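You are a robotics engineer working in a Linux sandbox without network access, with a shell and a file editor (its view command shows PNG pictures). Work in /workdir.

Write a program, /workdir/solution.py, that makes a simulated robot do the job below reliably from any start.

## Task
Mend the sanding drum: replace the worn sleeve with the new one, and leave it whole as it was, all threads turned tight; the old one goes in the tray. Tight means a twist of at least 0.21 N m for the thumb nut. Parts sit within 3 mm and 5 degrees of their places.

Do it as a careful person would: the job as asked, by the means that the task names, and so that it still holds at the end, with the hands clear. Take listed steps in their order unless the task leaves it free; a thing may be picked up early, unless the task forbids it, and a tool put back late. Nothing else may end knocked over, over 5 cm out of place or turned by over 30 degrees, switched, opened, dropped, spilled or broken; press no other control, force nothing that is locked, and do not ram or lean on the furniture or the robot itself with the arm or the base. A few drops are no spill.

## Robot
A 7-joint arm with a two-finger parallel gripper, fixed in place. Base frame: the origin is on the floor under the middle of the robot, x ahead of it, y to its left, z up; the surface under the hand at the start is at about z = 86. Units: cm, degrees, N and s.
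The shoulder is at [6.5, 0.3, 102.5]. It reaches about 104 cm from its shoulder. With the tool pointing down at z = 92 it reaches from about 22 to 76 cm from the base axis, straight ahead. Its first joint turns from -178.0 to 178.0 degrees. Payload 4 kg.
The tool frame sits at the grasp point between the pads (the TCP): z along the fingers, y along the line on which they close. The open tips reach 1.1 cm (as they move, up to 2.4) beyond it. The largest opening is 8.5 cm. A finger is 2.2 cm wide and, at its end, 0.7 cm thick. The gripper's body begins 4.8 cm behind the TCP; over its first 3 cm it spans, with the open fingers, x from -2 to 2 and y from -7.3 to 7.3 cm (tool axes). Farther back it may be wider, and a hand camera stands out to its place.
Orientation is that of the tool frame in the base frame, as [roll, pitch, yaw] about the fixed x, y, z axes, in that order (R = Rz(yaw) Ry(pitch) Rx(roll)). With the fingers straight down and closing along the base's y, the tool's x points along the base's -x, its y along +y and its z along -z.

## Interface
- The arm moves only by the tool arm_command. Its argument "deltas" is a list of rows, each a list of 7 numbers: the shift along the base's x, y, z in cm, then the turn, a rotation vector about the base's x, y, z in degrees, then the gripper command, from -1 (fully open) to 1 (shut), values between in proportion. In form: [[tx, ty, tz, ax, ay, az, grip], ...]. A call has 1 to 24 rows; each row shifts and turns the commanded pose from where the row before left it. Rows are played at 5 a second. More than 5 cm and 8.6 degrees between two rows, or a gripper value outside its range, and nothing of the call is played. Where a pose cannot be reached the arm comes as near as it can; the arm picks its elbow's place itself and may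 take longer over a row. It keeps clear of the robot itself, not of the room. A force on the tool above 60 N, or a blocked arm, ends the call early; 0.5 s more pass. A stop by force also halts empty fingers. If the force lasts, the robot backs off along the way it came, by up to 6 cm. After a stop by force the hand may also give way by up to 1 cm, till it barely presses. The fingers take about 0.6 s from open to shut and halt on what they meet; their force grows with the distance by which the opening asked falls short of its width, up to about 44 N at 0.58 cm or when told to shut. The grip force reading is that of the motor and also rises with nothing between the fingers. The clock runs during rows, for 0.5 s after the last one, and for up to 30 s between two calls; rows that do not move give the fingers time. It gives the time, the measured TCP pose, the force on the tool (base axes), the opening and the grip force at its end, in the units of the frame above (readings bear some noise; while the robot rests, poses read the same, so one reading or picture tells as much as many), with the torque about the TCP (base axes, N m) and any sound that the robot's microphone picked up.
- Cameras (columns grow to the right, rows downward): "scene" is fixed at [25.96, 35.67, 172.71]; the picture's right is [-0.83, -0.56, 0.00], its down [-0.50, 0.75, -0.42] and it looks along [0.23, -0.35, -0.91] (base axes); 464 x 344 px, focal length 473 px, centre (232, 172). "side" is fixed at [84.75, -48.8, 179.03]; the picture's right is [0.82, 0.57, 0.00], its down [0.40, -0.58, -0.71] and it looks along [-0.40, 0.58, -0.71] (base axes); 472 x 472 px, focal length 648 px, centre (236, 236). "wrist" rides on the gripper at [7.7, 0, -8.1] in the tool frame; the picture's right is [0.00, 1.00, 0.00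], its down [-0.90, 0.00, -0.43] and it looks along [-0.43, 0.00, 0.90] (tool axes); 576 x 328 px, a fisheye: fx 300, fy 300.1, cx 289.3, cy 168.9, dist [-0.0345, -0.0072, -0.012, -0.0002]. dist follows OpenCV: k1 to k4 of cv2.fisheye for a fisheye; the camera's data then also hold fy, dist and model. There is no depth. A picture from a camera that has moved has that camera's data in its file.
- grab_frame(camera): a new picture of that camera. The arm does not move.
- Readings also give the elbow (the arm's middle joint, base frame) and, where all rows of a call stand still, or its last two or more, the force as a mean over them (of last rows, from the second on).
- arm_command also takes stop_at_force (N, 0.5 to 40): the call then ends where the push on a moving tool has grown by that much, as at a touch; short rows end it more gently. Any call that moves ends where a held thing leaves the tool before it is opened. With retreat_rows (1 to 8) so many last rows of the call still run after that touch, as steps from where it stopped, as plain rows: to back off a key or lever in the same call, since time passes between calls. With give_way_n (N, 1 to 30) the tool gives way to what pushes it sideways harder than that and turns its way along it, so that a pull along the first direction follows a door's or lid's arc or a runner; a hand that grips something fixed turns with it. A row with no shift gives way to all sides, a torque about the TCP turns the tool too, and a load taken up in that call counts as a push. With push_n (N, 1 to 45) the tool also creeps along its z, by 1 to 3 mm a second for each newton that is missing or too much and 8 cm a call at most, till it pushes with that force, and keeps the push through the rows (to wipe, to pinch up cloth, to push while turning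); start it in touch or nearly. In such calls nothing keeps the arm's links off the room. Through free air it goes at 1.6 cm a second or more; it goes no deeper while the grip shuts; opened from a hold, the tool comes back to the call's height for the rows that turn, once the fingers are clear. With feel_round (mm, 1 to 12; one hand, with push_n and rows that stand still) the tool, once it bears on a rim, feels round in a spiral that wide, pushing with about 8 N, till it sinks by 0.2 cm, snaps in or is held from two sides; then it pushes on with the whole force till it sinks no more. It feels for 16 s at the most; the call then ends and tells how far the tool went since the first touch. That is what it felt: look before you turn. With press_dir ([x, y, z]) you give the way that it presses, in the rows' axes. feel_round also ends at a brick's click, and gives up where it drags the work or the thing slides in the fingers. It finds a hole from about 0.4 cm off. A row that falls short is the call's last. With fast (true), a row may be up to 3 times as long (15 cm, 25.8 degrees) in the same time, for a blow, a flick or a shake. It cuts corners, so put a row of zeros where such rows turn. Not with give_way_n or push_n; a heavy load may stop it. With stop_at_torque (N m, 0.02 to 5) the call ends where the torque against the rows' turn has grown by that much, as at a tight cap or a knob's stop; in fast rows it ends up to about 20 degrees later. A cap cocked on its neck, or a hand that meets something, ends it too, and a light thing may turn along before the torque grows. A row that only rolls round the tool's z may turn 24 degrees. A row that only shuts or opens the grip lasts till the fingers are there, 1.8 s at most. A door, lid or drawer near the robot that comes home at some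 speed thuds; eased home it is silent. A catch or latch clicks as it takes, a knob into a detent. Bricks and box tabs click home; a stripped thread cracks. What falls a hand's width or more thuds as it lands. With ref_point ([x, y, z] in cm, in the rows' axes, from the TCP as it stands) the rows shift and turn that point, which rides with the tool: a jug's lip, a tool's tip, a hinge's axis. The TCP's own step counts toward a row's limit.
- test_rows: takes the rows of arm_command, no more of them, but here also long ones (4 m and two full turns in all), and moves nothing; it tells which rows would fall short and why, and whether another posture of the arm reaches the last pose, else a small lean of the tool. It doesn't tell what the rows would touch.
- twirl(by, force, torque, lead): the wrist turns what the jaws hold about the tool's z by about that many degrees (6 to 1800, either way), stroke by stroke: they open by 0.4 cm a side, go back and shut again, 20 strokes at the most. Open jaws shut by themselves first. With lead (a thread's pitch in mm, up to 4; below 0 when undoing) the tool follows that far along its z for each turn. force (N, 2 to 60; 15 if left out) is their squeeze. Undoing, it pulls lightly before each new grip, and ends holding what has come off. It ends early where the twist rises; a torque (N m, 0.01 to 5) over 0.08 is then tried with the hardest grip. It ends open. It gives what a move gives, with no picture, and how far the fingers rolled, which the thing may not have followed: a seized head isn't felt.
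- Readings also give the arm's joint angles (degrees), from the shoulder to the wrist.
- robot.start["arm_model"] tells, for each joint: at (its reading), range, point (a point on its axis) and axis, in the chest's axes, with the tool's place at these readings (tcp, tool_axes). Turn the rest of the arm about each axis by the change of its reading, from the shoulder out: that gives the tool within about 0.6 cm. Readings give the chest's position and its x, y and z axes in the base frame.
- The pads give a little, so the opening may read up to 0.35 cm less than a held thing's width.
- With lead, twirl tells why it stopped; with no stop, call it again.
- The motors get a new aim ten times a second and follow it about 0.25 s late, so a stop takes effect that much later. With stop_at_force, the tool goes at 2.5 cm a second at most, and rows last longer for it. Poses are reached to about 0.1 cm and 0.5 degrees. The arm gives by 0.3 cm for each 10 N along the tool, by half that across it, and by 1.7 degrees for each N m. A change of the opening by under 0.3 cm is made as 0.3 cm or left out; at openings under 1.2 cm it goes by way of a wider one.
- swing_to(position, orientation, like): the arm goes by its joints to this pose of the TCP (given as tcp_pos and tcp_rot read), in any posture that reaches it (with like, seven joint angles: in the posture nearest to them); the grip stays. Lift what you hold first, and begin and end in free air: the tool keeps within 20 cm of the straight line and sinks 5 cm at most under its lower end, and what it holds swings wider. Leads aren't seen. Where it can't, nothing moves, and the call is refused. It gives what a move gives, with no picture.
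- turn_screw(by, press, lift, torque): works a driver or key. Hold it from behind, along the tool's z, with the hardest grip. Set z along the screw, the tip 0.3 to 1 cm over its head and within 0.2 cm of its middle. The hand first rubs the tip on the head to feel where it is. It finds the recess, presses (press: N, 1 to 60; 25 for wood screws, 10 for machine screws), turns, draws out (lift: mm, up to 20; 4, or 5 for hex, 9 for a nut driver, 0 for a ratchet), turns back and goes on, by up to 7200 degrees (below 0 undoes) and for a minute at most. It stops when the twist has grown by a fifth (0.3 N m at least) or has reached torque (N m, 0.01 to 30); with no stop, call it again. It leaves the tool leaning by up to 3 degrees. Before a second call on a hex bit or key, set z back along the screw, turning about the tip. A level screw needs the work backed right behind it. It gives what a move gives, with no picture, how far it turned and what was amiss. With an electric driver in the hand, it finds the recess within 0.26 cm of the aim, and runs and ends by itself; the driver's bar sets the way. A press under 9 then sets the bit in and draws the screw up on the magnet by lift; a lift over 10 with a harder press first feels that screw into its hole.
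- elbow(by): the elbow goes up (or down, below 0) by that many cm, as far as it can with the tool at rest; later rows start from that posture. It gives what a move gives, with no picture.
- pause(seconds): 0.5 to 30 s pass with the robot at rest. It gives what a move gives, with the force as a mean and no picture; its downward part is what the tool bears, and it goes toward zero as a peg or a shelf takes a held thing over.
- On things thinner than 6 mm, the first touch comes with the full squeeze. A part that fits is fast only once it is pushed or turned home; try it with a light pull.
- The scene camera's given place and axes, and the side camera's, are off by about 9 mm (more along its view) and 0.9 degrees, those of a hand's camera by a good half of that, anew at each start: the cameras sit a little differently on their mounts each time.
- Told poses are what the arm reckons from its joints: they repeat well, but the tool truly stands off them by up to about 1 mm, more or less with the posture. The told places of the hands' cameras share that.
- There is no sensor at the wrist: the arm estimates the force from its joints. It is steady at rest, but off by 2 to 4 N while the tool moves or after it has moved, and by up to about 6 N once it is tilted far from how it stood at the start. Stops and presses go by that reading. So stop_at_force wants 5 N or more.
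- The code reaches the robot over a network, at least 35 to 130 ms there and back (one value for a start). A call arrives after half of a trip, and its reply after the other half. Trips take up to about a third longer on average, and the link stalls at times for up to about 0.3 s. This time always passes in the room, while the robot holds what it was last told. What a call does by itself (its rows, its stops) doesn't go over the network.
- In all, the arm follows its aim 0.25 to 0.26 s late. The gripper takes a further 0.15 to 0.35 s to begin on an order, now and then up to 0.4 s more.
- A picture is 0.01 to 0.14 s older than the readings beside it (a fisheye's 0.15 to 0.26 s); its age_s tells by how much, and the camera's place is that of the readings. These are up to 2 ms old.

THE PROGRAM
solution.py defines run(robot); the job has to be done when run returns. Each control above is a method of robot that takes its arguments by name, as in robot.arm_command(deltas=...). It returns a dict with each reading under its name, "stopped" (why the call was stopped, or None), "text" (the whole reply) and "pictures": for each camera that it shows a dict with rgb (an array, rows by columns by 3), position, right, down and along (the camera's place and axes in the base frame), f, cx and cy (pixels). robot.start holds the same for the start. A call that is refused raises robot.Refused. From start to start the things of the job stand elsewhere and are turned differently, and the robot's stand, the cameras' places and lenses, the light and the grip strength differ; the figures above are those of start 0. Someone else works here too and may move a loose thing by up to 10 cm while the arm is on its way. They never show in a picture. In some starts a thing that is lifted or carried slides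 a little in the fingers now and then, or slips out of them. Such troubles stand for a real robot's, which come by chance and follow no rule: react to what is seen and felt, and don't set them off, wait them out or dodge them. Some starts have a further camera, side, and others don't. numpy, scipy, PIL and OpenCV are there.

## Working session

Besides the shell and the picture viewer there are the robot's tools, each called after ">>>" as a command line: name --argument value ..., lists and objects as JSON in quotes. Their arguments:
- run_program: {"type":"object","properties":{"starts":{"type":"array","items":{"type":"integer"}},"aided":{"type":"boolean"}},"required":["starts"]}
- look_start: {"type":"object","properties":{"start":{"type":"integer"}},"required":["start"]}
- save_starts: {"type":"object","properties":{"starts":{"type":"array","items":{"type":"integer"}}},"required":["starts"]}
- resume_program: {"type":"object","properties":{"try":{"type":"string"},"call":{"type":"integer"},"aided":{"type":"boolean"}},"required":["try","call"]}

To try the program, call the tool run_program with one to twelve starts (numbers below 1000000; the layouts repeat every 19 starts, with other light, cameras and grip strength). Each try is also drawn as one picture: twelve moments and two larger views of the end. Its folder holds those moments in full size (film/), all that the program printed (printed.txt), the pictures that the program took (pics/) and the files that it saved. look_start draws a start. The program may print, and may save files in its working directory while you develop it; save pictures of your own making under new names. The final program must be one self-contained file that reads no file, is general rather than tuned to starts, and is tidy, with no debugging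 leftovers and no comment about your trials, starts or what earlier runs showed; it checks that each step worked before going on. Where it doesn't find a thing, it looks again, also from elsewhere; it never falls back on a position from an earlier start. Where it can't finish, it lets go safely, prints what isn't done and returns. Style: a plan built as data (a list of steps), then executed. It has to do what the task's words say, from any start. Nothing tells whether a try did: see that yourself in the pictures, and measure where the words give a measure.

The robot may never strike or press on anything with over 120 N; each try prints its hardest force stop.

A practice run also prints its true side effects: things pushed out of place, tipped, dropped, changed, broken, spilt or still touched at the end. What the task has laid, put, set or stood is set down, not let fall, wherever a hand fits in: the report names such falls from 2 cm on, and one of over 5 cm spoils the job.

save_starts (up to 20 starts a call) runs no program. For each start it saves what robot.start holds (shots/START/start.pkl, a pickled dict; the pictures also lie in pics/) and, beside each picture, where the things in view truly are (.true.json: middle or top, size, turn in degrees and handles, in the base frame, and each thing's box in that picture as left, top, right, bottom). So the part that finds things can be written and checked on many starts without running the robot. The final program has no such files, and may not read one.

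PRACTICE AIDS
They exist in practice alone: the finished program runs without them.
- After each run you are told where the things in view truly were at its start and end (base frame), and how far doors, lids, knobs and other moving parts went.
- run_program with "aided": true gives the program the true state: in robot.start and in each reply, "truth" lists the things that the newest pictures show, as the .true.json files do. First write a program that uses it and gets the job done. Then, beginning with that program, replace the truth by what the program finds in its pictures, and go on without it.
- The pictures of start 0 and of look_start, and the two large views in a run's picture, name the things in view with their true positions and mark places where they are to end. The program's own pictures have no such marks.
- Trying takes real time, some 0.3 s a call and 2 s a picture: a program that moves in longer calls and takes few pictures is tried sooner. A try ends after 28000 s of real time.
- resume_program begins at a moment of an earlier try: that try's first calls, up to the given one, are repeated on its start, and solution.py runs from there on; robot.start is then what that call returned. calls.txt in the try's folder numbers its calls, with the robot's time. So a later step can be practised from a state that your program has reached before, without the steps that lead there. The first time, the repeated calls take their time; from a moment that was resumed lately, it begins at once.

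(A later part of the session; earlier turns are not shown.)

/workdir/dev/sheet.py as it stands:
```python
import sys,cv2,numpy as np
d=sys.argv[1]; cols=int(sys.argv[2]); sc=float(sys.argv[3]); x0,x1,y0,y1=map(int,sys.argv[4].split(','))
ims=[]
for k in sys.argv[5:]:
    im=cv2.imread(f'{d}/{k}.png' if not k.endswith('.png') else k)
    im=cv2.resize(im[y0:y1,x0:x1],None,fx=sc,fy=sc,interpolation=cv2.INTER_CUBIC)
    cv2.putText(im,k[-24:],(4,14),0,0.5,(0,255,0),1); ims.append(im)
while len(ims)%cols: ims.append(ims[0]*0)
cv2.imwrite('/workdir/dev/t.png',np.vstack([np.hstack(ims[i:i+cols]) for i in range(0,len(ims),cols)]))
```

>>> run_program --starts '[0,3,4,8,13]' --aided true

```text
start 0: the program ran to its end; ended at 57 s after 44 calls; force stops 0; side effects: none; picture: runs/007_start0/film.png
truly, at the start (base frame, cm): new sleeve middle [58.3, 21.5, 88.5], turned -117.0 degrees; pressure plate middle [52.4, 8.0, 95.6], turned -90.0 degrees; blue collar middle [52.4, 8.0, 96.8], turned -90.0 degrees; thumb nut middle [52.4, 8.0, 98.3], turned -90.0 degrees; worn sleeve middle [52.4, 8.0, 92.5], turned -90.0 degrees; drum scrap top [45.7, 23.3, 86.4], turned -92.0 degrees; tray middle [45.7, 23.3, 87.2], turned -92.0 degrees; vice jaw middle [38.4, -15.0, 93.0], slid to 0.0 (shut 0.0, open 8.0); vice screw bar middle [30.9, -15.0, 90.6], turned to 0.0 degrees (shut 0.0, open 200.0); pencil middle [65.5, 23.0, 86.4], turned -85.0 degrees
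truly, at the end (base frame, cm): new sleeve middle [58.3, 21.5, 88.5], turned -117.0 degrees; pressure plate middle [52.4, 8.0, 95.6], turned -90.0 degrees; blue collar middle [52.4, 8.0, 96.8], turned -90.0 degrees; thumb nut middle [52.4, 8.0, 98.3], turned -90.0 degrees; worn sleeve middle [52.4, 8.0, 92.5], turned -90.0 degrees; drum scrap top [45.7, 23.3, 86.4], turned -92.0 degrees; tray middle [45.7, 23.3, 87.2], turned -92.0 degrees; open wax tin middle [70.0, 0.0, 87.1], turned -90.0 degrees; pencil middle [65.5, 23.0, 86.4], turned -85.0 degrees; vice jaw middle [38.4, -15.0, 93.0], slid to 0.0 (shut 0.0, open 8.0); vice screw bar middle [30.9, -15.0, 90.6], turned to 0.0 degrees (shut 0.0, open 200.0); sander switch middle [84.5, 5.0, 91.5], turned to -10.0 degrees (shut -10.0, open 10.0); sanding disc middle [87.6, 19.0, 99.0], turned to 0.0 degrees (shut 0.0, open 360.0); pine offcut middle [67.0, 40.0, 87.0], turned -80.0 degrees; finishing sponge middle [73.0, -23.0, 87.6]; wooden mallet middle [81.0, -8.0, 89.0], turned 2.0 degrees
truly, parts that move: vice jaw slides from 0 (shut) to 80 (open) mm: 0 at the start, 0 to 0 on the way, 0 at the end; vice screw bar turns from 0 (shut) to 200 (open) degrees: 0 at the start, 0 to 0 on the way, 0 at the end; sanding disc turns from 0 (shut) to 360 (open) degrees: 0 at the start, 0 to 0 on the way, 0 at the end; sander switch turns from -10 (shut) to 10 (open) degrees: -10 at the start, -10 to -10 on the way, -10 at the end
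3 cm and 0.0 degrees; no clear posture reaches the last pose from here; it does with the tool turned by [5.0, -30.0, 0.0] degrees about the base axes)', 'truth': [{'name': 'new sleeve', 'centre': [58.3, 21.5, 88.5], 'size': [5.5, 5.4, 5.0], 'yaw': -117.0, 'tilt': 0, 'foot_top_z': [86.0, 91.0]}, {'name': 'pressure plate', 'centre': [52.4, 8.0, 95.6], 'size': [5.6, 5.6, 1.3], 'yaw': -90.0, 'tilt': 0, 'foot_top_z': [95.0, 96.3]}, {'name': 'blue collar', 'centre': [52.4, 8.0, 96.8], 'size': [2.2, 2.2, 1.1], 'yaw': -90.0, 'tilt': 0, 'foot_top_z': [96.3, 97.4]}, {'name': 'thumb nut', 'centre': [52.4, 8.0, 98.3], 'size': [3.1, 3.1, 1.9], 'yaw': -90.0, 'tilt': 0, 'foot_top_z': [97.4, 99.3]}, {'name': 'worn sleeve', 'centre': [52.4, 8.0, 92.5], 'size': [5.5, 5.4, 5.0], 'yaw': -90.0, 'tilt': 0, 'foot_top_z': [90.0, 95.0]}, {'name': 'drum scrap', 'top': [45.7, 23.3, 86.4], 'size': [9.9, 9.9], 'yaw': -92.0}, {'name': 'tray', 'centre': [45.7, 23.3, 87.2], 'size': [10.5, 10.5, 2.5], 'yaw': -92.0, 'tilt': 0, 'foot_top_z': [86.0, 88.5]}, {'name': 'open wax tin', 'centre': [70.0, 0.0, 87.1], 'size': [9.0, 9.0, 2.2], 'yaw': -90.0, 'tilt': 0, 'foot_top_z': [86.0, 88.2]}, {'name': 'pencil', 'centre': [65.5, 23.0, 86.4], 'size': [17.2, 0.8, 0.8], 'yaw': -85.0, 'tilt': 0, 'foot_top_z': [86.0, 86.8]}, {'name': 'vice jaw', 'centre': [38.4, -15.0, 93.0], 'moves': 'slides', 'axis': [-1.0, 0.0, 0.0], 'now': 0.0, 'shut_open': [0.0, 8.0]}, {'name': 'vice screw bar', 'centre': [30.9, -15.0, 90.6], 'handles': [[30.7, -15.0, 90.6]], 'moves': 'turns', 'axis': [1.0, 0.0, 0.0], 'pivot': [32.5, -15.0, 90.6], 'now': 0.0, 'shut_open': [0.0, 200.0]}, {'name': 'sander switch', 'centre': [84.5, 5.0, 91.5], 'handles': [[83.9, 5.0, 92.3]], 'moves': 'turns', 'axis': [0.0, 1.0, 0.0], 'pivot': [84.7, 5.0, 91.5], 'now':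 -10.0, 'shut_open': [-10.0, 10.0]}, {'name': 'sanding disc', 'centre': [87.6, 19.0, 99.0], 'moves': 'turns', 'axis': [-1.0, 0.0, 0.0], 'pivot': [87.0, 19.0, 99.0], 'now': 0.0, 'shut_open': [0.0, 360.0]}, {'name': 'pine offcut', 'centre': [67.0, 40.0, 87.0], 'size': [4.2, 3.8, 2.0], 'yaw': -80.0, 'tilt': 0, 'foot_top_z': [86.0, 88.0]}, {'name': 'finishing sponge', 'centre': [73.0, -23.0, 87.6], 'corners': [[77.7, -20.4, 86.3], [68.8, -19.6, 86.3], [68.3, -25.6, 86.3], [77.2, -26.4, 87.7]], 'top_z': 89.2}, {'name': 'wooden mallet', 'centre': [81.0, -8.0, 89.0], 'size': [30.7, 11.5, 6.1], 'yaw': 2.0, 'tilt': 0, 'foot_top_z': [86.0, 92.1], 'handles': [[74.2, -8.3, 87.8]]}], 'pictures': {}}

start 3: the program ran to its end; ended at 56 s after 44 calls; force stops 0; side effects: none; picture: runs/007_start3/film.png
truly, at the start (base frame, cm): new sleeve middle [38.6, 9.2, 88.5], turned -175.0 degrees; pressure plate middle [47.4, 13.0, 95.6], turned -90.0 degrees; blue collar middle [47.4, 13.0, 96.8], turned -90.0 degrees; thumb nut middle [47.4, 13.0, 98.3], turned -90.0 degrees; worn sleeve middle [47.4, 13.0, 92.5], turned -90.0 degrees; drum scrap top [48.2, 27.9, 86.4], turned 72.0 degrees
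truly, at the end (base frame, cm): new sleeve middle [38.6, 9.2, 88.5], turned -175.0 degrees; pressure plate middle [47.4, 13.0, 95.6], turned -90.0 degrees; blue collar middle [47.4, 13.0, 96.8], turned -90.0 degrees; thumb nut middle [47.4, 13.0, 98.3], turned -90.0 degrees; worn sleeve middle [47.4, 13.0, 92.5], turned -90.0 degrees; drum scrap top [48.2, 27.9, 86.4], turned 72.0 degrees; tray middle [48.2, 27.9, 87.2], turned 72.0 degrees; open wax tin middle [65.0, 5.0, 87.1], turned -90.0 degrees; pencil middle [60.5, 28.0, 86.4], turned -85.0 degrees; vice jaw middle [33.4, -10.0, 93.0], slid to 0.0 (shut 0.0, open 8.0); vice screw bar middle [25.9, -10.0, 90.6], turned to 0.0 degrees (shut 0.0, open 200.0); sander switch middle [79.5, 10.0, 91.5], turned to -10.0 degrees (shut -10.0, open 10.0); sanding disc middle [82.6, 24.0, 99.0], turned to 0.0 degrees (shut 0.0, open 360.0); pine offcut middle [62.0, 45.0, 87.0], turned -80.0 degrees; finishing sponge middle [68.0, -18.0, 87.6]; wooden mallet middle [76.0, -3.0, 89.0], turned 2.0 degrees
truly, parts that move: sanding disc turns from 0 (shut) to 360 (open) degrees: 0 at the start, 0 to 0 on the way, 0 at the end; sander switch turns from -10 (shut) to 10 (open) degrees: -10 at the start, -10 to -10 on the way, -10 at the end; vice jaw slides from 0 (shut) to 80 (open) mm: 0 at the start, 0 to 0 on the way, 0 at the end; vice screw bar turns from 0 (shut) to 200 (open) degrees: 0 at the start, 0 to 0 on the way, 0 at the end
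 and 0.0 degrees; no clear posture reaches the last pose from here; it does with the tool turned by [9.0, -29.0, 0.0] degrees about the base axes)', 'truth': [{'name': 'new sleeve', 'centre': [38.6, 9.2, 88.5], 'size': [5.5, 5.4, 5.0], 'yaw': -175.0, 'tilt': 0, 'foot_top_z': [86.0, 91.0]}, {'name': 'pressure plate', 'centre': [47.4, 13.0, 95.6], 'size': [5.6, 5.6, 1.3], 'yaw': -90.0, 'tilt': 0, 'foot_top_z': [95.0, 96.3]}, {'name': 'blue collar', 'centre': [47.4, 13.0, 96.8], 'size': [2.2, 2.2, 1.1], 'yaw': -90.0, 'tilt': 0, 'foot_top_z': [96.3, 97.4]}, {'name': 'thumb nut', 'centre': [47.4, 13.0, 98.3], 'size': [3.1, 3.1, 1.9], 'yaw': -90.0, 'tilt': 0, 'foot_top_z': [97.4, 99.3]}, {'name': 'worn sleeve', 'centre': [47.4, 13.0, 92.5], 'size': [5.5, 5.4, 5.0], 'yaw': -90.0, 'tilt': 0, 'foot_top_z': [90.0, 95.0]}, {'name': 'drum scrap', 'top': [48.2, 27.9, 86.4], 'size': [9.9, 9.9], 'yaw': 72.0}, {'name': 'tray', 'centre': [48.2, 27.9, 87.2], 'size': [10.5, 10.5, 2.5], 'yaw': 72.0, 'tilt': 0, 'foot_top_z': [86.0, 88.5]}, {'name': 'open wax tin', 'centre': [65.0, 5.0, 87.1], 'size': [9.0, 9.0, 2.2], 'yaw': -90.0, 'tilt': 0, 'foot_top_z': [86.0, 88.2]}, {'name': 'pencil', 'centre': [60.5, 28.0, 86.4], 'size': [17.2, 0.8, 0.8], 'yaw': -85.0, 'tilt': 0, 'foot_top_z': [86.0, 86.8]}, {'name': 'vice jaw', 'centre': [33.4, -10.0, 93.0], 'moves': 'slides', 'axis': [-1.0, 0.0, 0.0], 'now': 0.0, 'shut_open': [0.0, 8.0]}, {'name': 'vice screw bar', 'centre': [25.9, -10.0, 90.6], 'handles': [[25.7, -10.0, 90.6]], 'moves': 'turns', 'axis': [1.0, 0.0, 0.0], 'pivot': [27.5, -10.0, 90.6], 'now': 0.0, 'shut_open': [0.0, 200.0]}, {'name': 'sander switch', 'centre': [79.5, 10.0, 91.5], 'handles': [[78.9, 10.0, 92.3]], 'moves': 'turns', 'axis': [0.0, 1.0, 0.0], 'pivot': [79.7, 10.0, 91.5], 'now':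 -10.0, 'shut_open': [-10.0, 10.0]}, {'name': 'sanding disc', 'centre': [82.6, 24.0, 99.0], 'moves': 'turns', 'axis': [-1.0, 0.0, 0.0], 'pivot': [82.0, 24.0, 99.0], 'now': 0.0, 'shut_open': [0.0, 360.0]}, {'name': 'pine offcut', 'centre': [62.0, 45.0, 87.0], 'size': [4.2, 3.8, 2.0], 'yaw': -80.0, 'tilt': 0, 'foot_top_z': [86.0, 88.0]}, {'name': 'finishing sponge', 'centre': [68.0, -18.0, 87.6], 'corners': [[72.7, -15.4, 86.3], [63.8, -14.6, 86.3], [63.3, -20.6, 86.3], [72.2, -21.4, 87.7]], 'top_z': 89.2}, {'name': 'wooden mallet', 'centre': [76.0, -3.0, 89.0], 'size': [30.7, 11.5, 6.1], 'yaw': 2.0, 'tilt': 0, 'foot_top_z': [86.0, 92.1], 'handles': [[69.2, -3.3, 87.8]]}], 'pictures': {}}

start 4: the program ran to its end; ended at 50 s after 44 calls; force stops 0; side effects: none; picture: runs/007_start4/film.png
truly, at the start (base frame, cm): new sleeve middle [43.5, -3.3, 88.5], turned 16.0 degrees; pressure plate middle [52.4, -2.0, 95.6], turned -90.0 degrees; blue collar middle [52.4, -2.0, 96.8], turned -90.0 degrees; thumb nut middle [52.4, -2.0, 98.3], turned -90.0 degrees; worn sleeve middle [52.4, -2.0, 92.5], turned -90.0 degrees; drum scrap top [54.8, 11.5, 86.4], turned -116.0 degrees; vice jaw middle [38.4, -25.0, 93.0], slid to 0.0 (shut 0.0, open 8.0); vice screw bar middle [30.9, -25.0, 90.6], turned to 0.0 degrees (shut 0.0, open 200.0)
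truly, at the end (base frame, cm): new sleeve middle [43.5, -3.3, 88.5], turned 16.0 degrees; pressure plate middle [52.4, -2.0, 95.6], turned -90.0 degrees; blue collar middle [52.4, -2.0, 96.8], turned -90.0 degrees; thumb nut middle [52.4, -2.0, 98.3], turned -90.0 degrees; worn sleeve middle [52.4, -2.0, 92.5], turned -90.0 degrees; drum scrap top [54.8, 11.5, 86.4], turned -116.0 degrees; tray middle [54.8, 11.5, 87.2], turned -116.0 degrees; open wax tin middle [70.0, -10.0, 87.1], turned -90.0 degrees; pencil middle [65.5, 13.0, 86.4], turned -85.0 degrees; vice jaw middle [38.4, -25.0, 93.0], slid to 0.0 (shut 0.0, open 8.0); vice screw bar middle [30.9, -25.0, 90.6], turned to 0.0 degrees (shut 0.0, open 200.0); sander switch middle [84.5, -5.0, 91.5], turned to -10.0 degrees (shut -10.0, open 10.0); sanding disc middle [87.5, 9.0, 99.0], turned to 0.0 degrees (shut 0.0, open 360.0); pine offcut middle [67.0, 30.0, 87.0], turned -80.0 degrees; finishing sponge middle [73.0, -33.0, 87.6]; wooden mallet middle [81.0, -18.0, 89.0], turned 2.0 degrees
truly, parts that move: vice jaw slides from 0 (shut) to 80 (open) mm: 0 at the start, 0 to 0 on the way, 0 at the end; vice screw bar turns from 0 (shut) to 200 (open) degrees: 0 at the start, 0 to 0 on the way, 0 at the end; sanding disc turns from 0 (shut) to 360 (open) degrees: 0 at the start, 0 to 0 on the way, 0 at the end; sander switch turns from -10 (shut) to 10 (open) degrees: -10 at the start, -10 to -10 on the way, -10 at the end
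0.0 degrees; no clear posture reaches the last pose from here; it does with the tool turned by [1.0, -30.0, 0.0] degrees about the base axes)', 'truth': [{'name': 'new sleeve', 'centre': [43.5, -3.3, 88.5], 'size': [5.5, 5.4, 5.0], 'yaw': 16.0, 'tilt': 0, 'foot_top_z': [86.0, 91.0]}, {'name': 'pressure plate', 'centre': [52.4, -2.0, 95.6], 'size': [5.6, 5.6, 1.3], 'yaw': -90.0, 'tilt': 0, 'foot_top_z': [95.0, 96.3]}, {'name': 'blue collar', 'centre': [52.4, -2.0, 96.8], 'size': [2.2, 2.2, 1.1], 'yaw': -90.0, 'tilt': 0, 'foot_top_z': [96.3, 97.4]}, {'name': 'thumb nut', 'centre': [52.4, -2.0, 98.3], 'size': [3.1, 3.1, 1.9], 'yaw': -90.0, 'tilt': 0, 'foot_top_z': [97.4, 99.3]}, {'name': 'worn sleeve', 'centre': [52.4, -2.0, 92.5], 'size': [5.5, 5.4, 5.0], 'yaw': -90.0, 'tilt': 0, 'foot_top_z': [90.0, 95.0]}, {'name': 'drum scrap', 'top': [54.8, 11.5, 86.4], 'size': [9.9, 9.9], 'yaw': -116.0}, {'name': 'tray', 'centre': [54.8, 11.5, 87.2], 'size': [10.5, 10.5, 2.5], 'yaw': -116.0, 'tilt': 0, 'foot_top_z': [86.0, 88.5]}, {'name': 'open wax tin', 'centre': [70.0, -10.0, 87.1], 'size': [9.0, 9.0, 2.2], 'yaw': -90.0, 'tilt': 0, 'foot_top_z': [86.0, 88.2]}, {'name': 'pencil', 'centre': [65.5, 13.0, 86.4], 'size': [17.2, 0.8, 0.8], 'yaw': -85.0, 'tilt': 0, 'foot_top_z': [86.0, 86.8]}, {'name': 'vice jaw', 'centre': [38.4, -25.0, 93.0], 'moves': 'slides', 'axis': [-1.0, 0.0, 0.0], 'now': 0.0, 'shut_open': [0.0, 8.0]}, {'name': 'vice screw bar', 'centre': [30.9, -25.0, 90.6], 'handles': [[30.7, -25.0, 90.6]], 'moves': 'turns', 'axis': [1.0, 0.0, 0.0], 'pivot': [32.5, -25.0, 90.6], 'now': 0.0, 'shut_open': [0.0, 200.0]}, {'name': 'sander switch', 'centre': [84.5, -5.0, 91.5], 'handles': [[83.9, -5.0, 92.3]], 'moves': 'turns', 'axis': [0.0, 1.0, 0.0], 'pivot': [84.7, -5.0, 91.5], 'now':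 -10.0, 'shut_open': [-10.0, 10.0]}, {'name': 'sanding disc', 'centre': [87.5, 9.0, 99.0], 'moves': 'turns', 'axis': [-1.0, 0.0, 0.0], 'pivot': [87.0, 9.0, 99.0], 'now': 0.0, 'shut_open': [0.0, 360.0]}, {'name': 'pine offcut', 'centre': [67.0, 30.0, 87.0], 'size': [4.2, 3.8, 2.0], 'yaw': -80.0, 'tilt': 0, 'foot_top_z': [86.0, 88.0]}, {'name': 'finishing sponge', 'centre': [73.0, -33.0, 87.6], 'corners': [[77.7, -30.4, 86.3], [68.8, -29.6, 86.3], [68.3, -35.6, 86.3], [77.2, -36.4, 87.7]], 'top_z': 89.2}, {'name': 'wooden mallet', 'centre': [81.0, -18.0, 89.0], 'size': [30.7, 11.5, 6.1], 'yaw': 2.0, 'tilt': 0, 'foot_top_z': [86.0, 92.1], 'handles': [[74.2, -18.2, 87.8]]}], 'pictures': {}}

start 8: the program ran to its end; ended at 49 s after 44 calls; force stops 0; side effects: none; picture: runs/007_start8/film.png
truly, at the start (base frame, cm): new sleeve middle [72.9, 23.9, 88.5], turned 24.0 degrees; pressure plate middle [67.4, 13.0, 95.6], turned -90.0 degrees; blue collar middle [67.4, 13.0, 96.8], turned -90.0 degrees; thumb nut middle [67.4, 13.0, 98.3], turned -90.0 degrees; worn sleeve middle [67.4, 13.0, 92.5], turned -90.0 degrees; drum scrap top [61.6, 28.7, 86.4], turned -79.0 degrees
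truly, at the end (base frame, cm): new sleeve middle [72.9, 23.9, 88.5], turned 24.0 degrees; pressure plate middle [67.4, 13.0, 95.6], turned -90.0 degrees; blue collar middle [67.4, 13.0, 96.8], turned -90.0 degrees; thumb nut middle [67.4, 13.0, 98.3], turned -90.0 degrees; worn sleeve middle [67.4, 13.0, 92.5], turned -90.0 degrees; drum scrap top [61.6, 28.7, 86.4], turned -79.0 degrees; tray middle [61.6, 28.7, 87.2], turned -79.0 degrees; open wax tin middle [85.0, 5.0, 87.1], turned -90.0 degrees; pencil middle [80.5, 28.0, 86.4], turned -85.0 degrees; vice jaw middle [53.4, -10.0, 93.0], slid to 0.0 (shut 0.0, open 8.0); vice screw bar middle [45.9, -10.0, 90.6], turned to 0.0 degrees (shut 0.0, open 200.0); sander switch middle [99.5, 10.0, 91.5], turned to -10.0 degrees (shut -10.0, open 10.0); pine offcut middle [82.0, 45.0, 87.0], turned -80.0 degrees; finishing sponge middle [88.0, -18.0, 87.6]; wooden mallet middle [96.0, -3.0, 89.0], turned 2.0 degrees; dowel pin middle [92.0, 45.6, 89.4], turned -90.0 degrees
truly, parts that move: vice jaw slides from 0 (shut) to 80 (open) mm: 0 at the start, 0 to 0 on the way, 0 at the end; vice screw bar turns from 0 (shut) to 200 (open) degrees: 0 at the start, 0 to 0 on the way, 0 at the end; sander switch turns from -10 (shut) to 10 (open) degrees: -10 at the start, -10 to -10 on the way, -10 at the end; sanding disc turns from 0 (shut) to 360 (open) degrees: 0 at the start, 0 to 0 on the way, 0 at the end
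pose from here)', 'would fall short': 'row 1 (row 1: joint 6, 7 at its end (1 is at the shoulder); short by 29.0 cm and 0.0 degrees; no clear posture reaches the last pose from here)', 'truth': [{'name': 'new sleeve', 'centre': [72.9, 23.9, 88.5], 'size': [5.5, 5.4, 5.0], 'yaw': 24.0, 'tilt': 0, 'foot_top_z': [86.0, 91.0]}, {'name': 'pressure plate', 'centre': [67.4, 13.0, 95.6], 'size': [5.6, 5.6, 1.3], 'yaw': -90.0, 'tilt': 0, 'foot_top_z': [95.0, 96.3]}, {'name': 'blue collar', 'centre': [67.4, 13.0, 96.8], 'size': [2.2, 2.2, 1.1], 'yaw': -90.0, 'tilt': 0, 'foot_top_z': [96.3, 97.4]}, {'name': 'thumb nut', 'centre': [67.4, 13.0, 98.3], 'size': [3.1, 3.1, 1.9], 'yaw': -90.0, 'tilt': 0, 'foot_top_z': [97.4, 99.3]}, {'name': 'worn sleeve', 'centre': [67.4, 13.0, 92.5], 'size': [5.5, 5.4, 5.0], 'yaw': -90.0, 'tilt': 0, 'foot_top_z': [90.0, 95.0]}, {'name': 'drum scrap', 'top': [61.6, 28.7, 86.4], 'size': [9.9, 9.9], 'yaw': -79.0}, {'name': 'tray', 'centre': [61.6, 28.7, 87.2], 'size': [10.5, 10.5, 2.5], 'yaw': -79.0, 'tilt': 0, 'foot_top_z': [86.0, 88.5]}, {'name': 'open wax tin', 'centre': [85.0, 5.0, 87.1], 'size': [9.0, 9.0, 2.2], 'yaw': -90.0, 'tilt': 0, 'foot_top_z': [86.0, 88.2]}, {'name': 'pencil', 'centre': [80.5, 28.0, 86.4], 'size': [17.2, 0.8, 0.8], 'yaw': -85.0, 'tilt': 0, 'foot_top_z': [86.0, 86.8]}, {'name': 'vice jaw', 'centre': [53.4, -10.0, 93.0], 'moves': 'slides', 'axis': [-1.0, 0.0, 0.0], 'now': 0.0, 'shut_open': [0.0, 8.0]}, {'name': 'vice screw bar', 'centre': [45.9, -10.0, 90.6], 'handles': [[45.7, -10.0, 90.6]], 'moves': 'turns', 'axis': [1.0, 0.0, 0.0], 'pivot': [47.5, -10.0, 90.6], 'now': 0.0, 'shut_open': [0.0, 200.0]}, {'name': 'sander switch', 'centre': [99.5, 10.0, 91.5], 'handles': [[98.9, 10.0, 92.3]], 'moves': 'turns', 'axis': [0.0, 1.0, 0.0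], 'pivot': [99.7, 10.0, 91.5], 'now': -10.0, 'shut_open': [-10.0, 10.0]}, {'name': 'pine offcut', 'centre': [82.0, 45.0, 87.0], 'size': [4.2, 3.8, 2.0], 'yaw': -80.0, 'tilt': 0, 'foot_top_z': [86.0, 88.0]}, {'name': 'finishing sponge', 'centre': [88.0, -18.0, 87.6], 'corners': [[92.7, -15.4, 86.3], [83.8, -14.6, 86.3], [83.3, -20.6, 86.3], [92.2, -21.4, 87.7]], 'top_z': 89.2}, {'name': 'wooden mallet', 'centre': [96.0, -3.0, 89.0], 'size': [30.7, 11.5, 6.1], 'yaw': 2.0, 'tilt': 0, 'foot_top_z': [86.0, 92.1], 'handles': [[89.2, -3.3, 87.8]]}, {'name': 'dowel pin', 'centre': [92.0, 45.6, 89.4], 'size': [1.0, 1.0, 6.0], 'yaw': -90.0, 'tilt': 0, 'foot_top_z': [86.4, 92.4]}], 'pictures': {}}

start 13: the program ran to its end; ended at 54 s after 44 calls; force stops 0; side effects: none; picture: runs/007_start13/film.png
truly, at the start (base frame, cm): new sleeve middle [64.9, 38.2, 88.5], turned -168.0 degrees; pressure plate middle [62.4, 13.0, 95.6], turned -90.0 degrees; blue collar middle [62.4, 13.0, 96.8], turned -90.0 degrees; thumb nut middle [62.4, 13.0, 98.3], turned -90.0 degrees; worn sleeve middle [62.4, 13.0, 92.5], turned -90.0 degrees; drum scrap top [57.7, 26.5, 86.4], turned -93.0 degrees; vice screw bar middle [40.9, -10.0, 90.6], turned to 0.0 degrees (shut 0.0, open 200.0); vice jaw middle [48.4, -10.0, 93.0], slid to 0.0 (shut 0.0, open 8.0); tray middle [57.7, 26.5, 87.2], turned -93.0 degrees
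truly, at the end (base frame, cm): new sleeve middle [64.9, 38.2, 88.5], turned -168.0 degrees; pressure plate middle [62.4, 13.0, 95.6], turned -90.0 degrees; blue collar middle [62.4, 13.0, 96.8], turned -90.0 degrees; thumb nut middle [62.4, 13.0, 98.3], turned -90.0 degrees; worn sleeve middle [62.4, 13.0, 92.5], turned -90.0 degrees; drum scrap top [57.7, 26.5, 86.4], turned -93.0 degrees; tray middle [57.7, 26.5, 87.2], turned -93.0 degrees; open wax tin middle [80.0, 5.0, 87.1], turned -90.0 degrees; pencil middle [75.5, 28.0, 86.4], turned -85.0 degrees; vice jaw middle [48.4, -10.0, 93.0], slid to 0.0 (shut 0.0, open 8.0); vice screw bar middle [40.9, -10.0, 90.6], turned to 0.0 degrees (shut 0.0, open 200.0); pine offcut middle [77.0, 45.0, 87.0], turned -80.0 degrees; finishing sponge middle [83.0, -18.0, 87.6]; wooden mallet middle [91.0, -3.0, 89.0], turned 2.0 degrees; dowel pin middle [87.0, 45.6, 89.4], turned -90.0 degrees; dowel pin middle [85.8, 47.7, 89.4], turned -90.0 degrees
truly, parts that move: vice screw bar turns from 0 (shut) to 200 (open) degrees: 0 at the start, 0 to 0 on the way, 0 at the end; vice jaw slides from 0 (shut) to 80 (open) mm: 0 at the start, 0 to 0 on the way, 0 at the end; sander switch turns from -10 (shut) to 10 (open) degrees: -10 at the start, -10 to -10 on the way, -10 at the end; sanding disc turns from 0 (shut) to 360 (open) degrees: 0 at the start, 0 to 0 on the way, 0 at the end
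der); short by 22.0 cm and 0.0 degrees; no clear posture reaches the last pose from here)', 'would fall short': 'row 1 (row 1: joint 4 at its end (1 is at the shoulder); short by 22.0 cm and 0.0 degrees; no clear posture reaches the last pose from here)', 'truth': [{'name': 'new sleeve', 'centre': [64.9, 38.2, 88.5], 'size': [5.5, 5.4, 5.0], 'yaw': -168.0, 'tilt': 0, 'foot_top_z': [86.0, 91.0]}, {'name': 'pressure plate', 'centre': [62.4, 13.0, 95.6], 'size': [5.6, 5.6, 1.3], 'yaw': -90.0, 'tilt': 0, 'foot_top_z': [95.0, 96.3]}, {'name': 'blue collar', 'centre': [62.4, 13.0, 96.8], 'size': [2.2, 2.2, 1.1], 'yaw': -90.0, 'tilt': 0, 'foot_top_z': [96.3, 97.4]}, {'name': 'thumb nut', 'centre': [62.4, 13.0, 98.3], 'size': [3.1, 3.1, 1.9], 'yaw': -90.0, 'tilt': 0, 'foot_top_z': [97.4, 99.3]}, {'name': 'worn sleeve', 'centre': [62.4, 13.0, 92.5], 'size': [5.5, 5.4, 5.0], 'yaw': -90.0, 'tilt': 0, 'foot_top_z': [90.0, 95.0]}, {'name': 'drum scrap', 'top': [57.7, 26.5, 86.4], 'size': [9.9, 9.9], 'yaw': -93.0}, {'name': 'tray', 'centre': [57.7, 26.5, 87.2], 'size': [10.5, 10.5, 2.5], 'yaw': -93.0, 'tilt': 0, 'foot_top_z': [86.0, 88.5]}, {'name': 'open wax tin', 'centre': [80.0, 5.0, 87.1], 'size': [9.0, 9.0, 2.2], 'yaw': -90.0, 'tilt': 0, 'foot_top_z': [86.0, 88.2]}, {'name': 'pencil', 'centre': [75.5, 28.0, 86.4], 'size': [17.2, 0.8, 0.8], 'yaw': -85.0, 'tilt': 0, 'foot_top_z': [86.0, 86.8]}, {'name': 'vice jaw', 'centre': [48.4, -10.0, 93.0], 'moves': 'slides', 'axis': [-1.0, 0.0, 0.0], 'now': 0.0, 'shut_open': [0.0, 8.0]}, {'name': 'vice screw bar', 'centre': [40.9, -10.0, 90.6], 'handles': [[40.7, -10.0, 90.6]], 'moves': 'turns', 'axis': [1.0, 0.0, 0.0], 'pivot': [42.5, -10.0, 90.6], 'now': 0.0, 'shut_open': [0.0, 200.0]}, {'name': 'pine offcut', 'centre': [77.0, 45.0, 87.0],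 'size': [4.2, 3.8, 2.0], 'yaw': -80.0, 'tilt': 0, 'foot_top_z': [86.0, 88.0]}, {'name': 'finishing sponge', 'centre': [83.0, -18.0, 87.6], 'corners': [[87.7, -15.4, 86.3], [78.8, -14.6, 86.3], [78.3, -20.6, 86.3], [87.2, -21.4, 87.7]], 'top_z': 89.2}, {'name': 'wooden mallet', 'centre': [91.0, -3.0, 89.0], 'size': [30.7, 11.5, 6.1], 'yaw': 2.0, 'tilt': 0, 'foot_top_z': [86.0, 92.1], 'handles': [[84.2, -3.3, 87.8]]}, {'name': 'dowel pin', 'centre': [87.0, 45.6, 89.4], 'size': [1.0, 1.0, 6.0], 'yaw': -90.0, 'tilt': 0, 'foot_top_z': [86.4, 92.4]}, {'name': 'dowel pin', 'centre': [85.8, 47.7, 89.4], 'size': [1.0, 1.0, 6.0], 'yaw': -90.0, 'tilt': 0, 'foot_top_z': [86.4, 92.4]}], 'pictures': {}}
```

```bash
cd /workdir; ls runs; cut -c1-200 runs/008*/printed.txt | sed 's/T \[[^]]*\] gap.*stop None//' | tail -32
```

```text
002_start0
003_start0
004_start0
005_start0
006_start0
007_start0
007_start13
007_start3
007_start4
007_start8cut: 'runs/008*/printed.txt': No such file or directory
```

```bash
cd /workdir; grep -v "^{" runs/007_start8/printed.txt | sed 's/T \[[^]]*\] gap.*stop None//' | cut -c1-150| tail -27;  python3 dev/sheet.py runs/007_start8 3 1 0,576,0,328 sv0 sv1 sv3 cal1 cal2 cal4 runs/007_start3/sv0.png runs/007_start4/sv0.png runs/007_start13/sv0.png
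```

```text
 t 10.2 p [46.96, 28.64, 115.03] [-179.8, -25.1, 34.8] F [2.0, 0.5, -1.0]  J [16.0, 8.6, -22.2, 84.1, 4.6, 62.9, -3.6]
 t 13.3 p [55.56, -6.95, 115.0] [-179.7, -25.1, -7.9] F [2.4, 1.3, -1.7]  J [-8.9, 7.5, -0.5, 84.6, -0.5, 62.7, 0.7]
 t 15.6 p [62.73, 12.11, 113.02] [180.0, -24.9, 11.7] F [-0.2, 0.5, -3.7]  J [6.2, 19.2, -8.7, 73.2, 4.2, 62.9, -3.2]
 t 17.7 p [47.1, 8.68, 115.02] [179.9, -25.2, 12.2] F [2.4, -0.8, -4.0]  J [2.3, -3.3, -8.6, 95.9, -1.0, 62.1, 1.5]
 t 20.3 p [67.38, 13.0, 106.94] [179.9, 0.2, 12.1] F [2.7, 1.4, -1.6]  J [10.7, 51.3, -6.5, 22.2, 5.4, 106.9, -1.1]
 t 21.6 p [67.36, 12.99, 107.11] [179.9, 0.2, 12.0] F [1.8, 1.3, -2.0]  J [10.7, 51.4, -6.5, 21.8, 5.4, 107.1, -1.1]
 t 23.1 p [67.49, 12.99, 102.44] [-179.8, -0.4, 11.6] F [0.6, -0.2, -1.9]  J [9.7, 48.4, -6.9, 36.6, 5.0, 94.8, -2.2]
 t 26.6 p [67.34, 12.98, 102.61] [-180.0, 0.2, 102.0] F [0.4, 1.1, -1.1]  J [5.9, 49.7, -21.4, 35.6, 16.5, 96.4, 83.8]
 t 28.1 p [67.38, 12.96, 107.01] [-180.0, 0.2, 102.0] F [0.6, 1.5, -0.9]  J [8.1, 51.7, -20.5, 22.6, 17.0, 106.7, 85.8]
 t 32.4 p [67.24, 12.99, 106.9] [179.9, 0.3, -156.4] F [0.4, 1.3, -0.6]  J [1.5, 62.1, -95.6, 23.6, 82.8, 117.3, 175.3]
 t 33.2 p [67.24, 13.01, 106.9] [179.9, 0.3, -156.4] F [0.4, 1.2, -0.7]  J [1.5, 62.1, -95.5, 23.6, 82.8, 117.3, 175.3]
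 t 34.1 p [67.15, 13.02, 106.7] [179.9, 0.3, -155.2] F [1.2, 2.1, -0.8]  J [0.8, 62.2, -95.7, 25.1, 82.3, 117.0, 175.5]
 t 35.0 p [67.01, 13.02, 106.69] [-179.8, 0.6, -154.2] F [-0.1, 1.1, -1.3]  J [0.2, 62.9, -99.3, 27.0, 85.1, 117.5, 175.2]
 t 35.9 p [66.92, 13.02, 106.6] [-179.9, 0.6, -153.2] F [0.0, 2.8, -2.4]  J [-0.2, 62.9, -99.5, 27.9, 84.8, 117.4, 175.6]
 t 36.8 p [66.82, 13.04, 106.47] [-179.6, 1.1, -152.3] F [0.4, 1.6, -1.2]  J [-1.2, 63.0, -99.9, 30.1, 84.3, 116.9, 175.0]
 t 37.7 p [66.76, 13.07, 106.49] [-179.6, 1.1, -151.5] F [2.1, 0.8, -0.2]  J [-1.3, 63.0, -99.9, 30.4, 84.2, 116.9, 175.7]
[0.03, 0, 0] t 38.7 p [66.76, 13.07, 106.49] [-179.6, 1.1, -151.5] F [2.1, 0.8, -0.1]  J [-1.3, 63.0, -99.9, 30.4, 84.2, 116.9, 175.7]
[0.03, 0, 0] t 39.7 p [66.76, 13.07, 106.49] [-179.6, 1.1, -151.5] F [2.0, 0.8, -0.1]  J [-1.3, 63.0, -99.9, 30.4, 84.2, 116.9, 175.7]
[-0.03, 0, 0] t 40.7 p [66.76, 13.07, 106.49] [-179.6, 1.1, -151.5] F [2.1, 0.8, -0.1]  J [-1.3, 63.0, -99.9, 30.4, 84.2, 116.9, 175.7]
[0, 0.05, 0] t 41.7 p [66.76, 13.07, 106.49] [-179.6, 1.1, -151.5] F [2.1, 0.8, -0.1]  J [-1.3, 63.0, -99.9, 30.4, 84.2, 116.9, 175.7]
[0, -0.05, 0] t 42.7 p [66.76, 13.07, 106.48] [-179.6, 1.1, -151.5] F [2.0, 0.8, -0.1]  J [-1.3, 63.0, -99.9, 30.4, 84.2, 116.9, 175.7]
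[0, 0, -0.3] t 43.7 p [66.76, 13.06, 106.17] [-179.6, 1.1, -151.5] F [0.7, 1.1, 0.5]  J [-1.7, 63.3, -100.0, 31.2, 84.0, 116.6, 175.2]
[0, 0, -0.3] t 44.7 p [66.74, 13.03, 105.87] [-179.6, 1.1, -151.5] F [1.0, 2.5, 0.5]  J [-2.0, 63.5, -100.0, 32.0, 83.8, 116.4, 174.7]
[0, 0, -0.3] t 45.7 p [66.74, 13.07, 105.57] [-179.6, 1.1, -151.5] F [0.3, 2.4, -2.7]  J [-2.7, 62.9, -96.7, 33.0, 80.2, 114.9, 174.3]
[0, 0, -0.3] t 46.6 p [66.72, 13.08, 105.27] [-179.6, 1.1, -151.5] F [0.3, 0.7, -1.1]  J [-3.1, 62.5, -94.3, 33.9, 77.7, 113.7, 174.1]
[0, 0, -0.3] t 47.6 p [66.72, 13.07, 104.91] [-179.6, 1.1, -151.5] F [-0.7, 0.7, -0.8]  J [-3.4, 62.8, -94.3, 34.5, 77.6, 113.4, 173.7]
[0, 0, 0] t 48.6 p [66.72, 13.07, 104.94] [-179.6, 1.1, -151.5] F [-0.8, 0.7, -0.8]  J [-3.4, 62.8, -94.3, 34.5, 77.6, 113.5, 173.7]
```

View /workdir/dev/t.png

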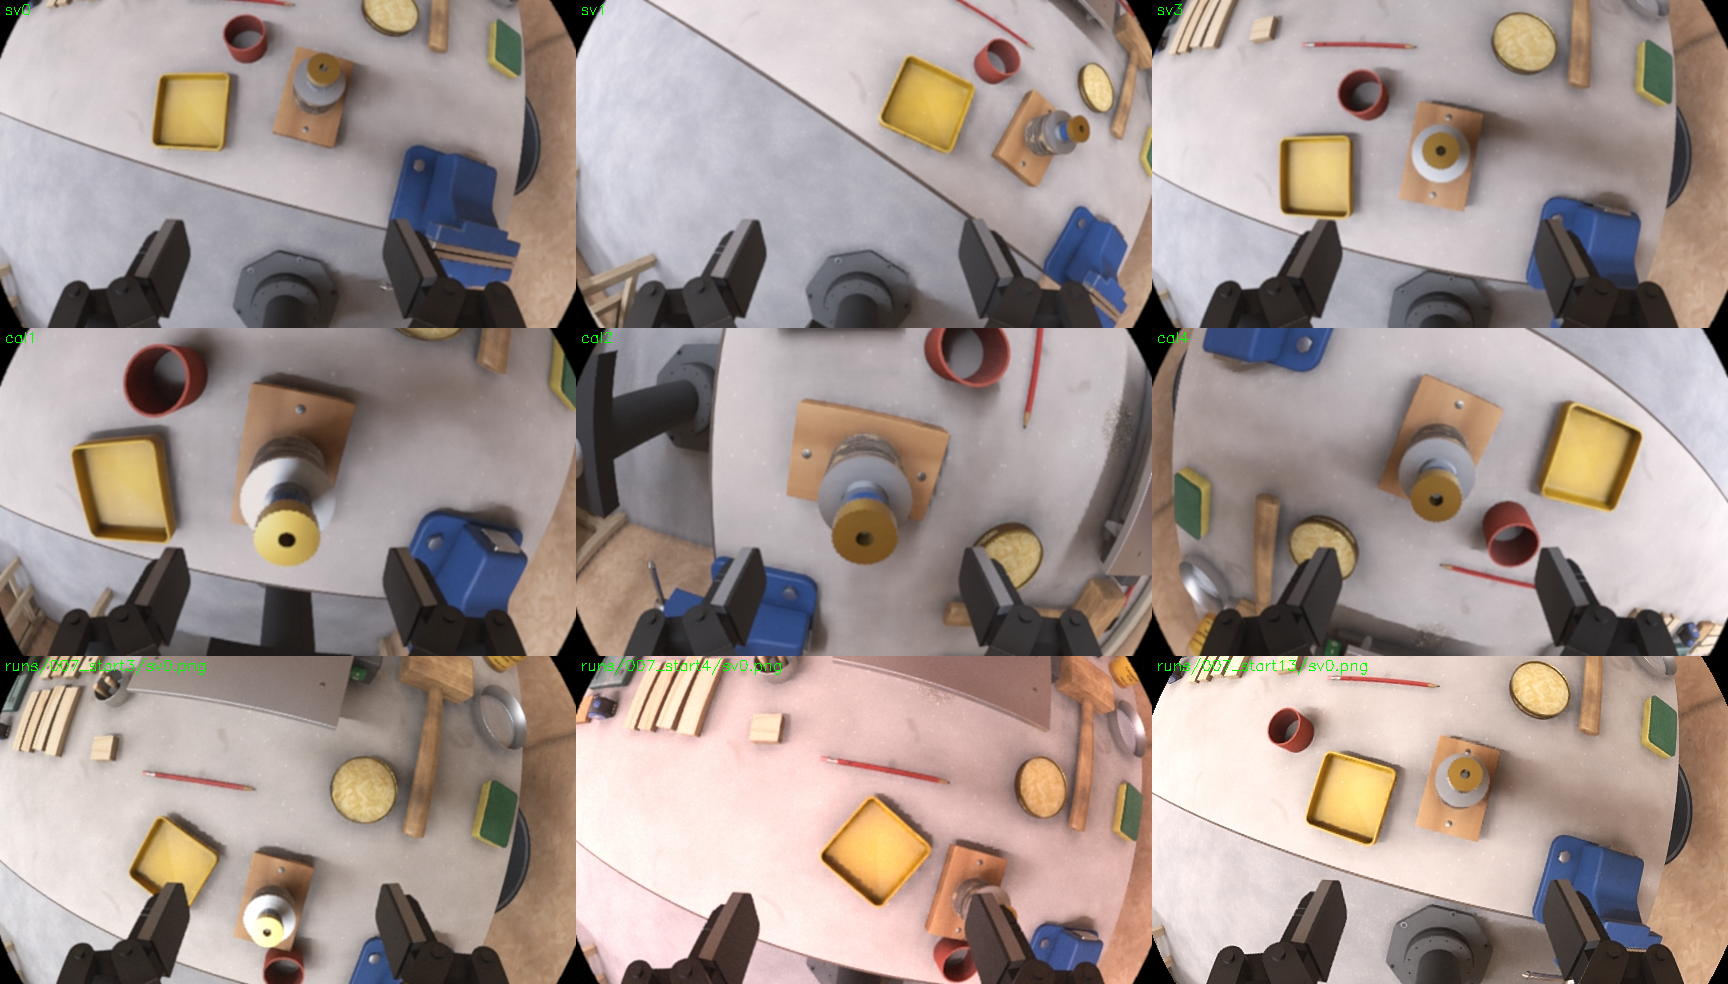

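```bash
cd /workdir; for s in 0 4 13; do grep -v "^{" runs/007_start$s/printed.txt | sed 's/T \[[^]]*\] gap.*stop None//; s/F \[[^]]*\]//' | cut -c1-130| tail -20 | awk 'NR==3||NR==5||NR>=9' ; echo; done
```

```text
 t 34.9 p [52.37, 7.97, 106.99] [-180.0, 0.2, -80.1]   J [14.9, 22.0, 8.6, 74.6, -3.5, 83.6, -86.7]
 t 37.3 p [52.44, 7.95, 102.48] [-180.0, 0.2, -80.0]   J [15.0, 23.2, 8.4, 81.1, -3.6, 75.9, -86.4]
 t 45.9 p [52.4, 8.01, 105.97] [179.9, 0.1, 9.6]   J [3.4, 22.9, -9.8, 75.5, 3.9, 82.0, -3.4]
[0.03, 0, 0] t 46.9 p [52.39, 8.01, 105.98] [179.9, 0.1, 9.6]   J [3.4, 22.8, -9.8, 75.5, 3.9, 82.0, -3.4]
[0.03, 0, 0] t 47.9 p [52.39, 8.01, 105.98] [179.9, 0.1, 9.6]   J [3.4, 22.8, -9.8, 75.5, 3.9, 82.0, -3.4]
[-0.03, 0, 0] t 49.0 p [52.39, 8.01, 105.98] [179.9, 0.1, 9.6]   J [3.4, 22.8, -9.8, 75.5, 3.9, 82.0, -3.4]
[0, 0.05, 0] t 50.0 p [52.39, 8.01, 105.98] [179.9, 0.1, 9.6]   J [3.4, 22.8, -9.8, 75.5, 3.9, 82.0, -3.4]
[0, -0.05, 0] t 51.0 p [52.39, 8.01, 105.98] [179.9, 0.1, 9.6]   J [3.4, 22.8, -9.8, 75.5, 3.9, 82.0, -3.4]
[0, 0, -0.3] t 52.0 p [52.37, 8.0, 105.67] [179.9, 0.1, 9.6]   J [3.4, 22.9, -9.7, 76.0, 3.9, 81.5, -3.4]
[0, 0, -0.3] t 53.1 p [52.4, 8.02, 105.43] [179.9, 0.1, 9.6]   J [3.4, 23.0, -9.7, 76.4, 3.9, 81.1, -3.4]
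[0, 0, -0.3] t 54.1 p [52.4, 8.02, 105.12] [179.9, 0.1, 9.6]   J [3.4, 23.1, -9.7, 76.8, 3.9, 80.5, -3.4]
[0, 0, -0.3] t 55.1 p [52.37, 8.01, 104.76] [179.9, 0.1, 9.6]   J [3.4, 23.1, -9.7, 77.3, 4.0, 80.0, -3.5]
[0, 0, -0.3] t 56.1 p [52.41, 8.03, 104.47] [179.9, 0.1, 9.6]   J [3.4, 23.2, -9.7, 77.8, 4.0, 79.4, -3.5]
[0, 0, 0] t 57.2 p [52.41, 8.04, 104.49] [179.9, 0.1, 9.6]   J [3.4, 23.2, -9.7, 77.8, 4.0, 79.4, -3.5]

 t 33.0 p [52.38, -2.06, 106.91] [-179.6, 0.2, -135.0]   J [-37.0, 61.9, -113.5, 74.9, 66.3, 117.3, 175.3]
 t 34.8 p [52.26, -1.92, 106.93] [-179.5, 0.1, -134.6]   J [-36.9, 61.8, -113.4, 75.1, 66.1, 117.3, 175.5]
 t 38.8 p [52.0, -1.69, 106.59] [-179.4, 0.4, -133.2]   J [-37.0, 62.5, -114.5, 76.6, 66.5, 117.3, 175.4]
[0.03, 0, 0] t 39.9 p [52.01, -1.7, 106.6] [-179.4, 0.4, -133.2]   J [-37.0, 62.5, -114.5, 76.6, 66.5, 117.3, 175.4]
[0.03, 0, 0] t 40.9 p [52.07, -1.65, 106.61] [-179.4, 0.4, -133.2]   J [-36.9, 62.5, -114.4, 76.3, 66.6, 117.3, 175.5]
[-0.03, 0, 0] t 41.9 p [52.06, -1.65, 106.61] [-179.4, 0.4, -133.2]   J [-36.9, 62.5, -114.4, 76.4, 66.6, 117.3, 175.5]
[0, 0.05, 0] t 42.9 p [52.06, -1.66, 106.61] [-179.4, 0.4, -133.2]   J [-36.9, 62.5, -114.4, 76.4, 66.6, 117.3, 175.5]
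[0, -0.05, 0] t 44.0 p [52.06, -1.65, 106.61] [-179.4, 0.4, -133.2]   J [-36.9, 62.5, -114.4, 76.4, 66.6, 117.3, 175.5]
[0, 0, -0.3] t 45.1 p [52.09, -1.66, 106.29] [-179.4, 0.4, -133.2]   J [-37.0, 62.8, -114.3, 76.9, 66.6, 117.0, 175.4]
[0, 0, -0.3] t 46.2 p [52.09, -1.68, 106.06] [-179.4, 0.4, -133.2]   J [-37.1, 62.9, -114.2, 77.2, 66.7, 116.8, 175.2]
[0, 0, -0.3] t 47.2 p [52.08, -1.71, 105.78] [-179.3, 0.4, -133.2]   J [-37.5, 62.6, -113.2, 77.7, 66.1, 115.8, 175.5]
[0, 0, -0.3] t 48.2 p [52.04, -1.69, 105.43] [-179.4, 0.4, -133.2]   J [-37.7, 62.9, -113.1, 78.2, 66.2, 115.5, 175.3]
[0, 0, -0.3] t 49.2 p [52.06, -1.68, 105.14] [-179.4, 0.4, -133.2]   J [-37.8, 63.1, -113.0, 78.6, 66.2, 115.2, 175.1]
[0, 0, 0] t 50.3 p [52.06, -1.68, 105.14] [-179.4, 0.4, -133.2]   J [-37.8, 63.1, -113.0, 78.6, 66.2, 115.2, 175.1]

 t 33.7 p [62.4, 13.01, 107.04] [180.0, -0.1, -76.8]   J [15.9, 39.1, 7.6, 45.8, -4.7, 95.4, -87.2]
 t 35.9 p [62.33, 13.04, 102.47] [179.8, -0.1, -77.2]   J [16.3, 39.0, 7.6, 54.3, -4.7, 87.2, -87.3]
 t 43.8 p [62.4, 13.1, 105.96] [180.0, 0.1, 13.0]   J [8.8, 39.7, -10.4, 47.3, 6.7, 93.5, -3.4]
[0.03, 0, 0] t 44.8 p [62.51, 13.1, 105.97] [180.0, 0.0, 13.0]   J [8.9, 39.8, -10.4, 47.0, 6.7, 93.7, -3.4]
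[0.03, 0, 0] t 45.7 p [62.5, 13.1, 105.97] [180.0, 0.0, 13.0]   J [8.9, 39.8, -10.4, 47.0, 6.7, 93.7, -3.4]
[-0.03, 0, 0] t 46.7 p [62.5, 13.1, 105.97] [180.0, 0.0, 13.0]   J [8.9, 39.8, -10.4, 47.0, 6.7, 93.7, -3.4]
[0, 0.05, 0] t 47.6 p [62.51, 13.1, 105.97] [180.0, 0.0, 13.0]   J [8.9, 39.8, -10.4, 47.0, 6.7, 93.7, -3.4]
[0, -0.05, 0] t 48.6 p [62.5, 13.1, 105.97] [180.0, 0.0, 13.0]   J [8.9, 39.8, -10.4, 47.0, 6.7, 93.7, -3.4]
[0, 0, -0.3] t 49.6 p [62.52, 13.08, 105.69] [180.0, 0.1, 13.0]   J [8.8, 39.8, -10.4, 47.5, 6.7, 93.2, -3.5]
[0, 0, -0.3] t 50.5 p [62.49, 13.08, 105.4] [180.0, 0.1, 13.0]   J [8.8, 39.8, -10.4, 48.1, 6.7, 92.6, -3.5]
[0, 0, -0.3] t 51.5 p [62.5, 13.1, 105.13] [180.0, 0.0, 13.0]   J [8.7, 39.8, -10.4, 48.7, 6.7, 92.0, -3.5]
[0, 0, -0.3] t 52.5 p [62.49, 13.07, 104.79] [180.0, 0.1, 13.0]   J [8.7, 39.7, -10.4, 49.3, 6.7, 91.5, -3.6]
[0, 0, -0.3] t 53.4 p [62.47, 13.11, 104.44] [180.0, 0.1, 13.0]   J [8.7, 39.7, -10.4, 50.0, 6.7, 90.8, -3.6]
[0, 0, 0] t 54.4 p [62.48, 13.11, 104.47] [180.0, 0.0, 13.0]   J [8.7, 39.7, -10.4, 50.0, 6.7, 90.8, -3.6]
```

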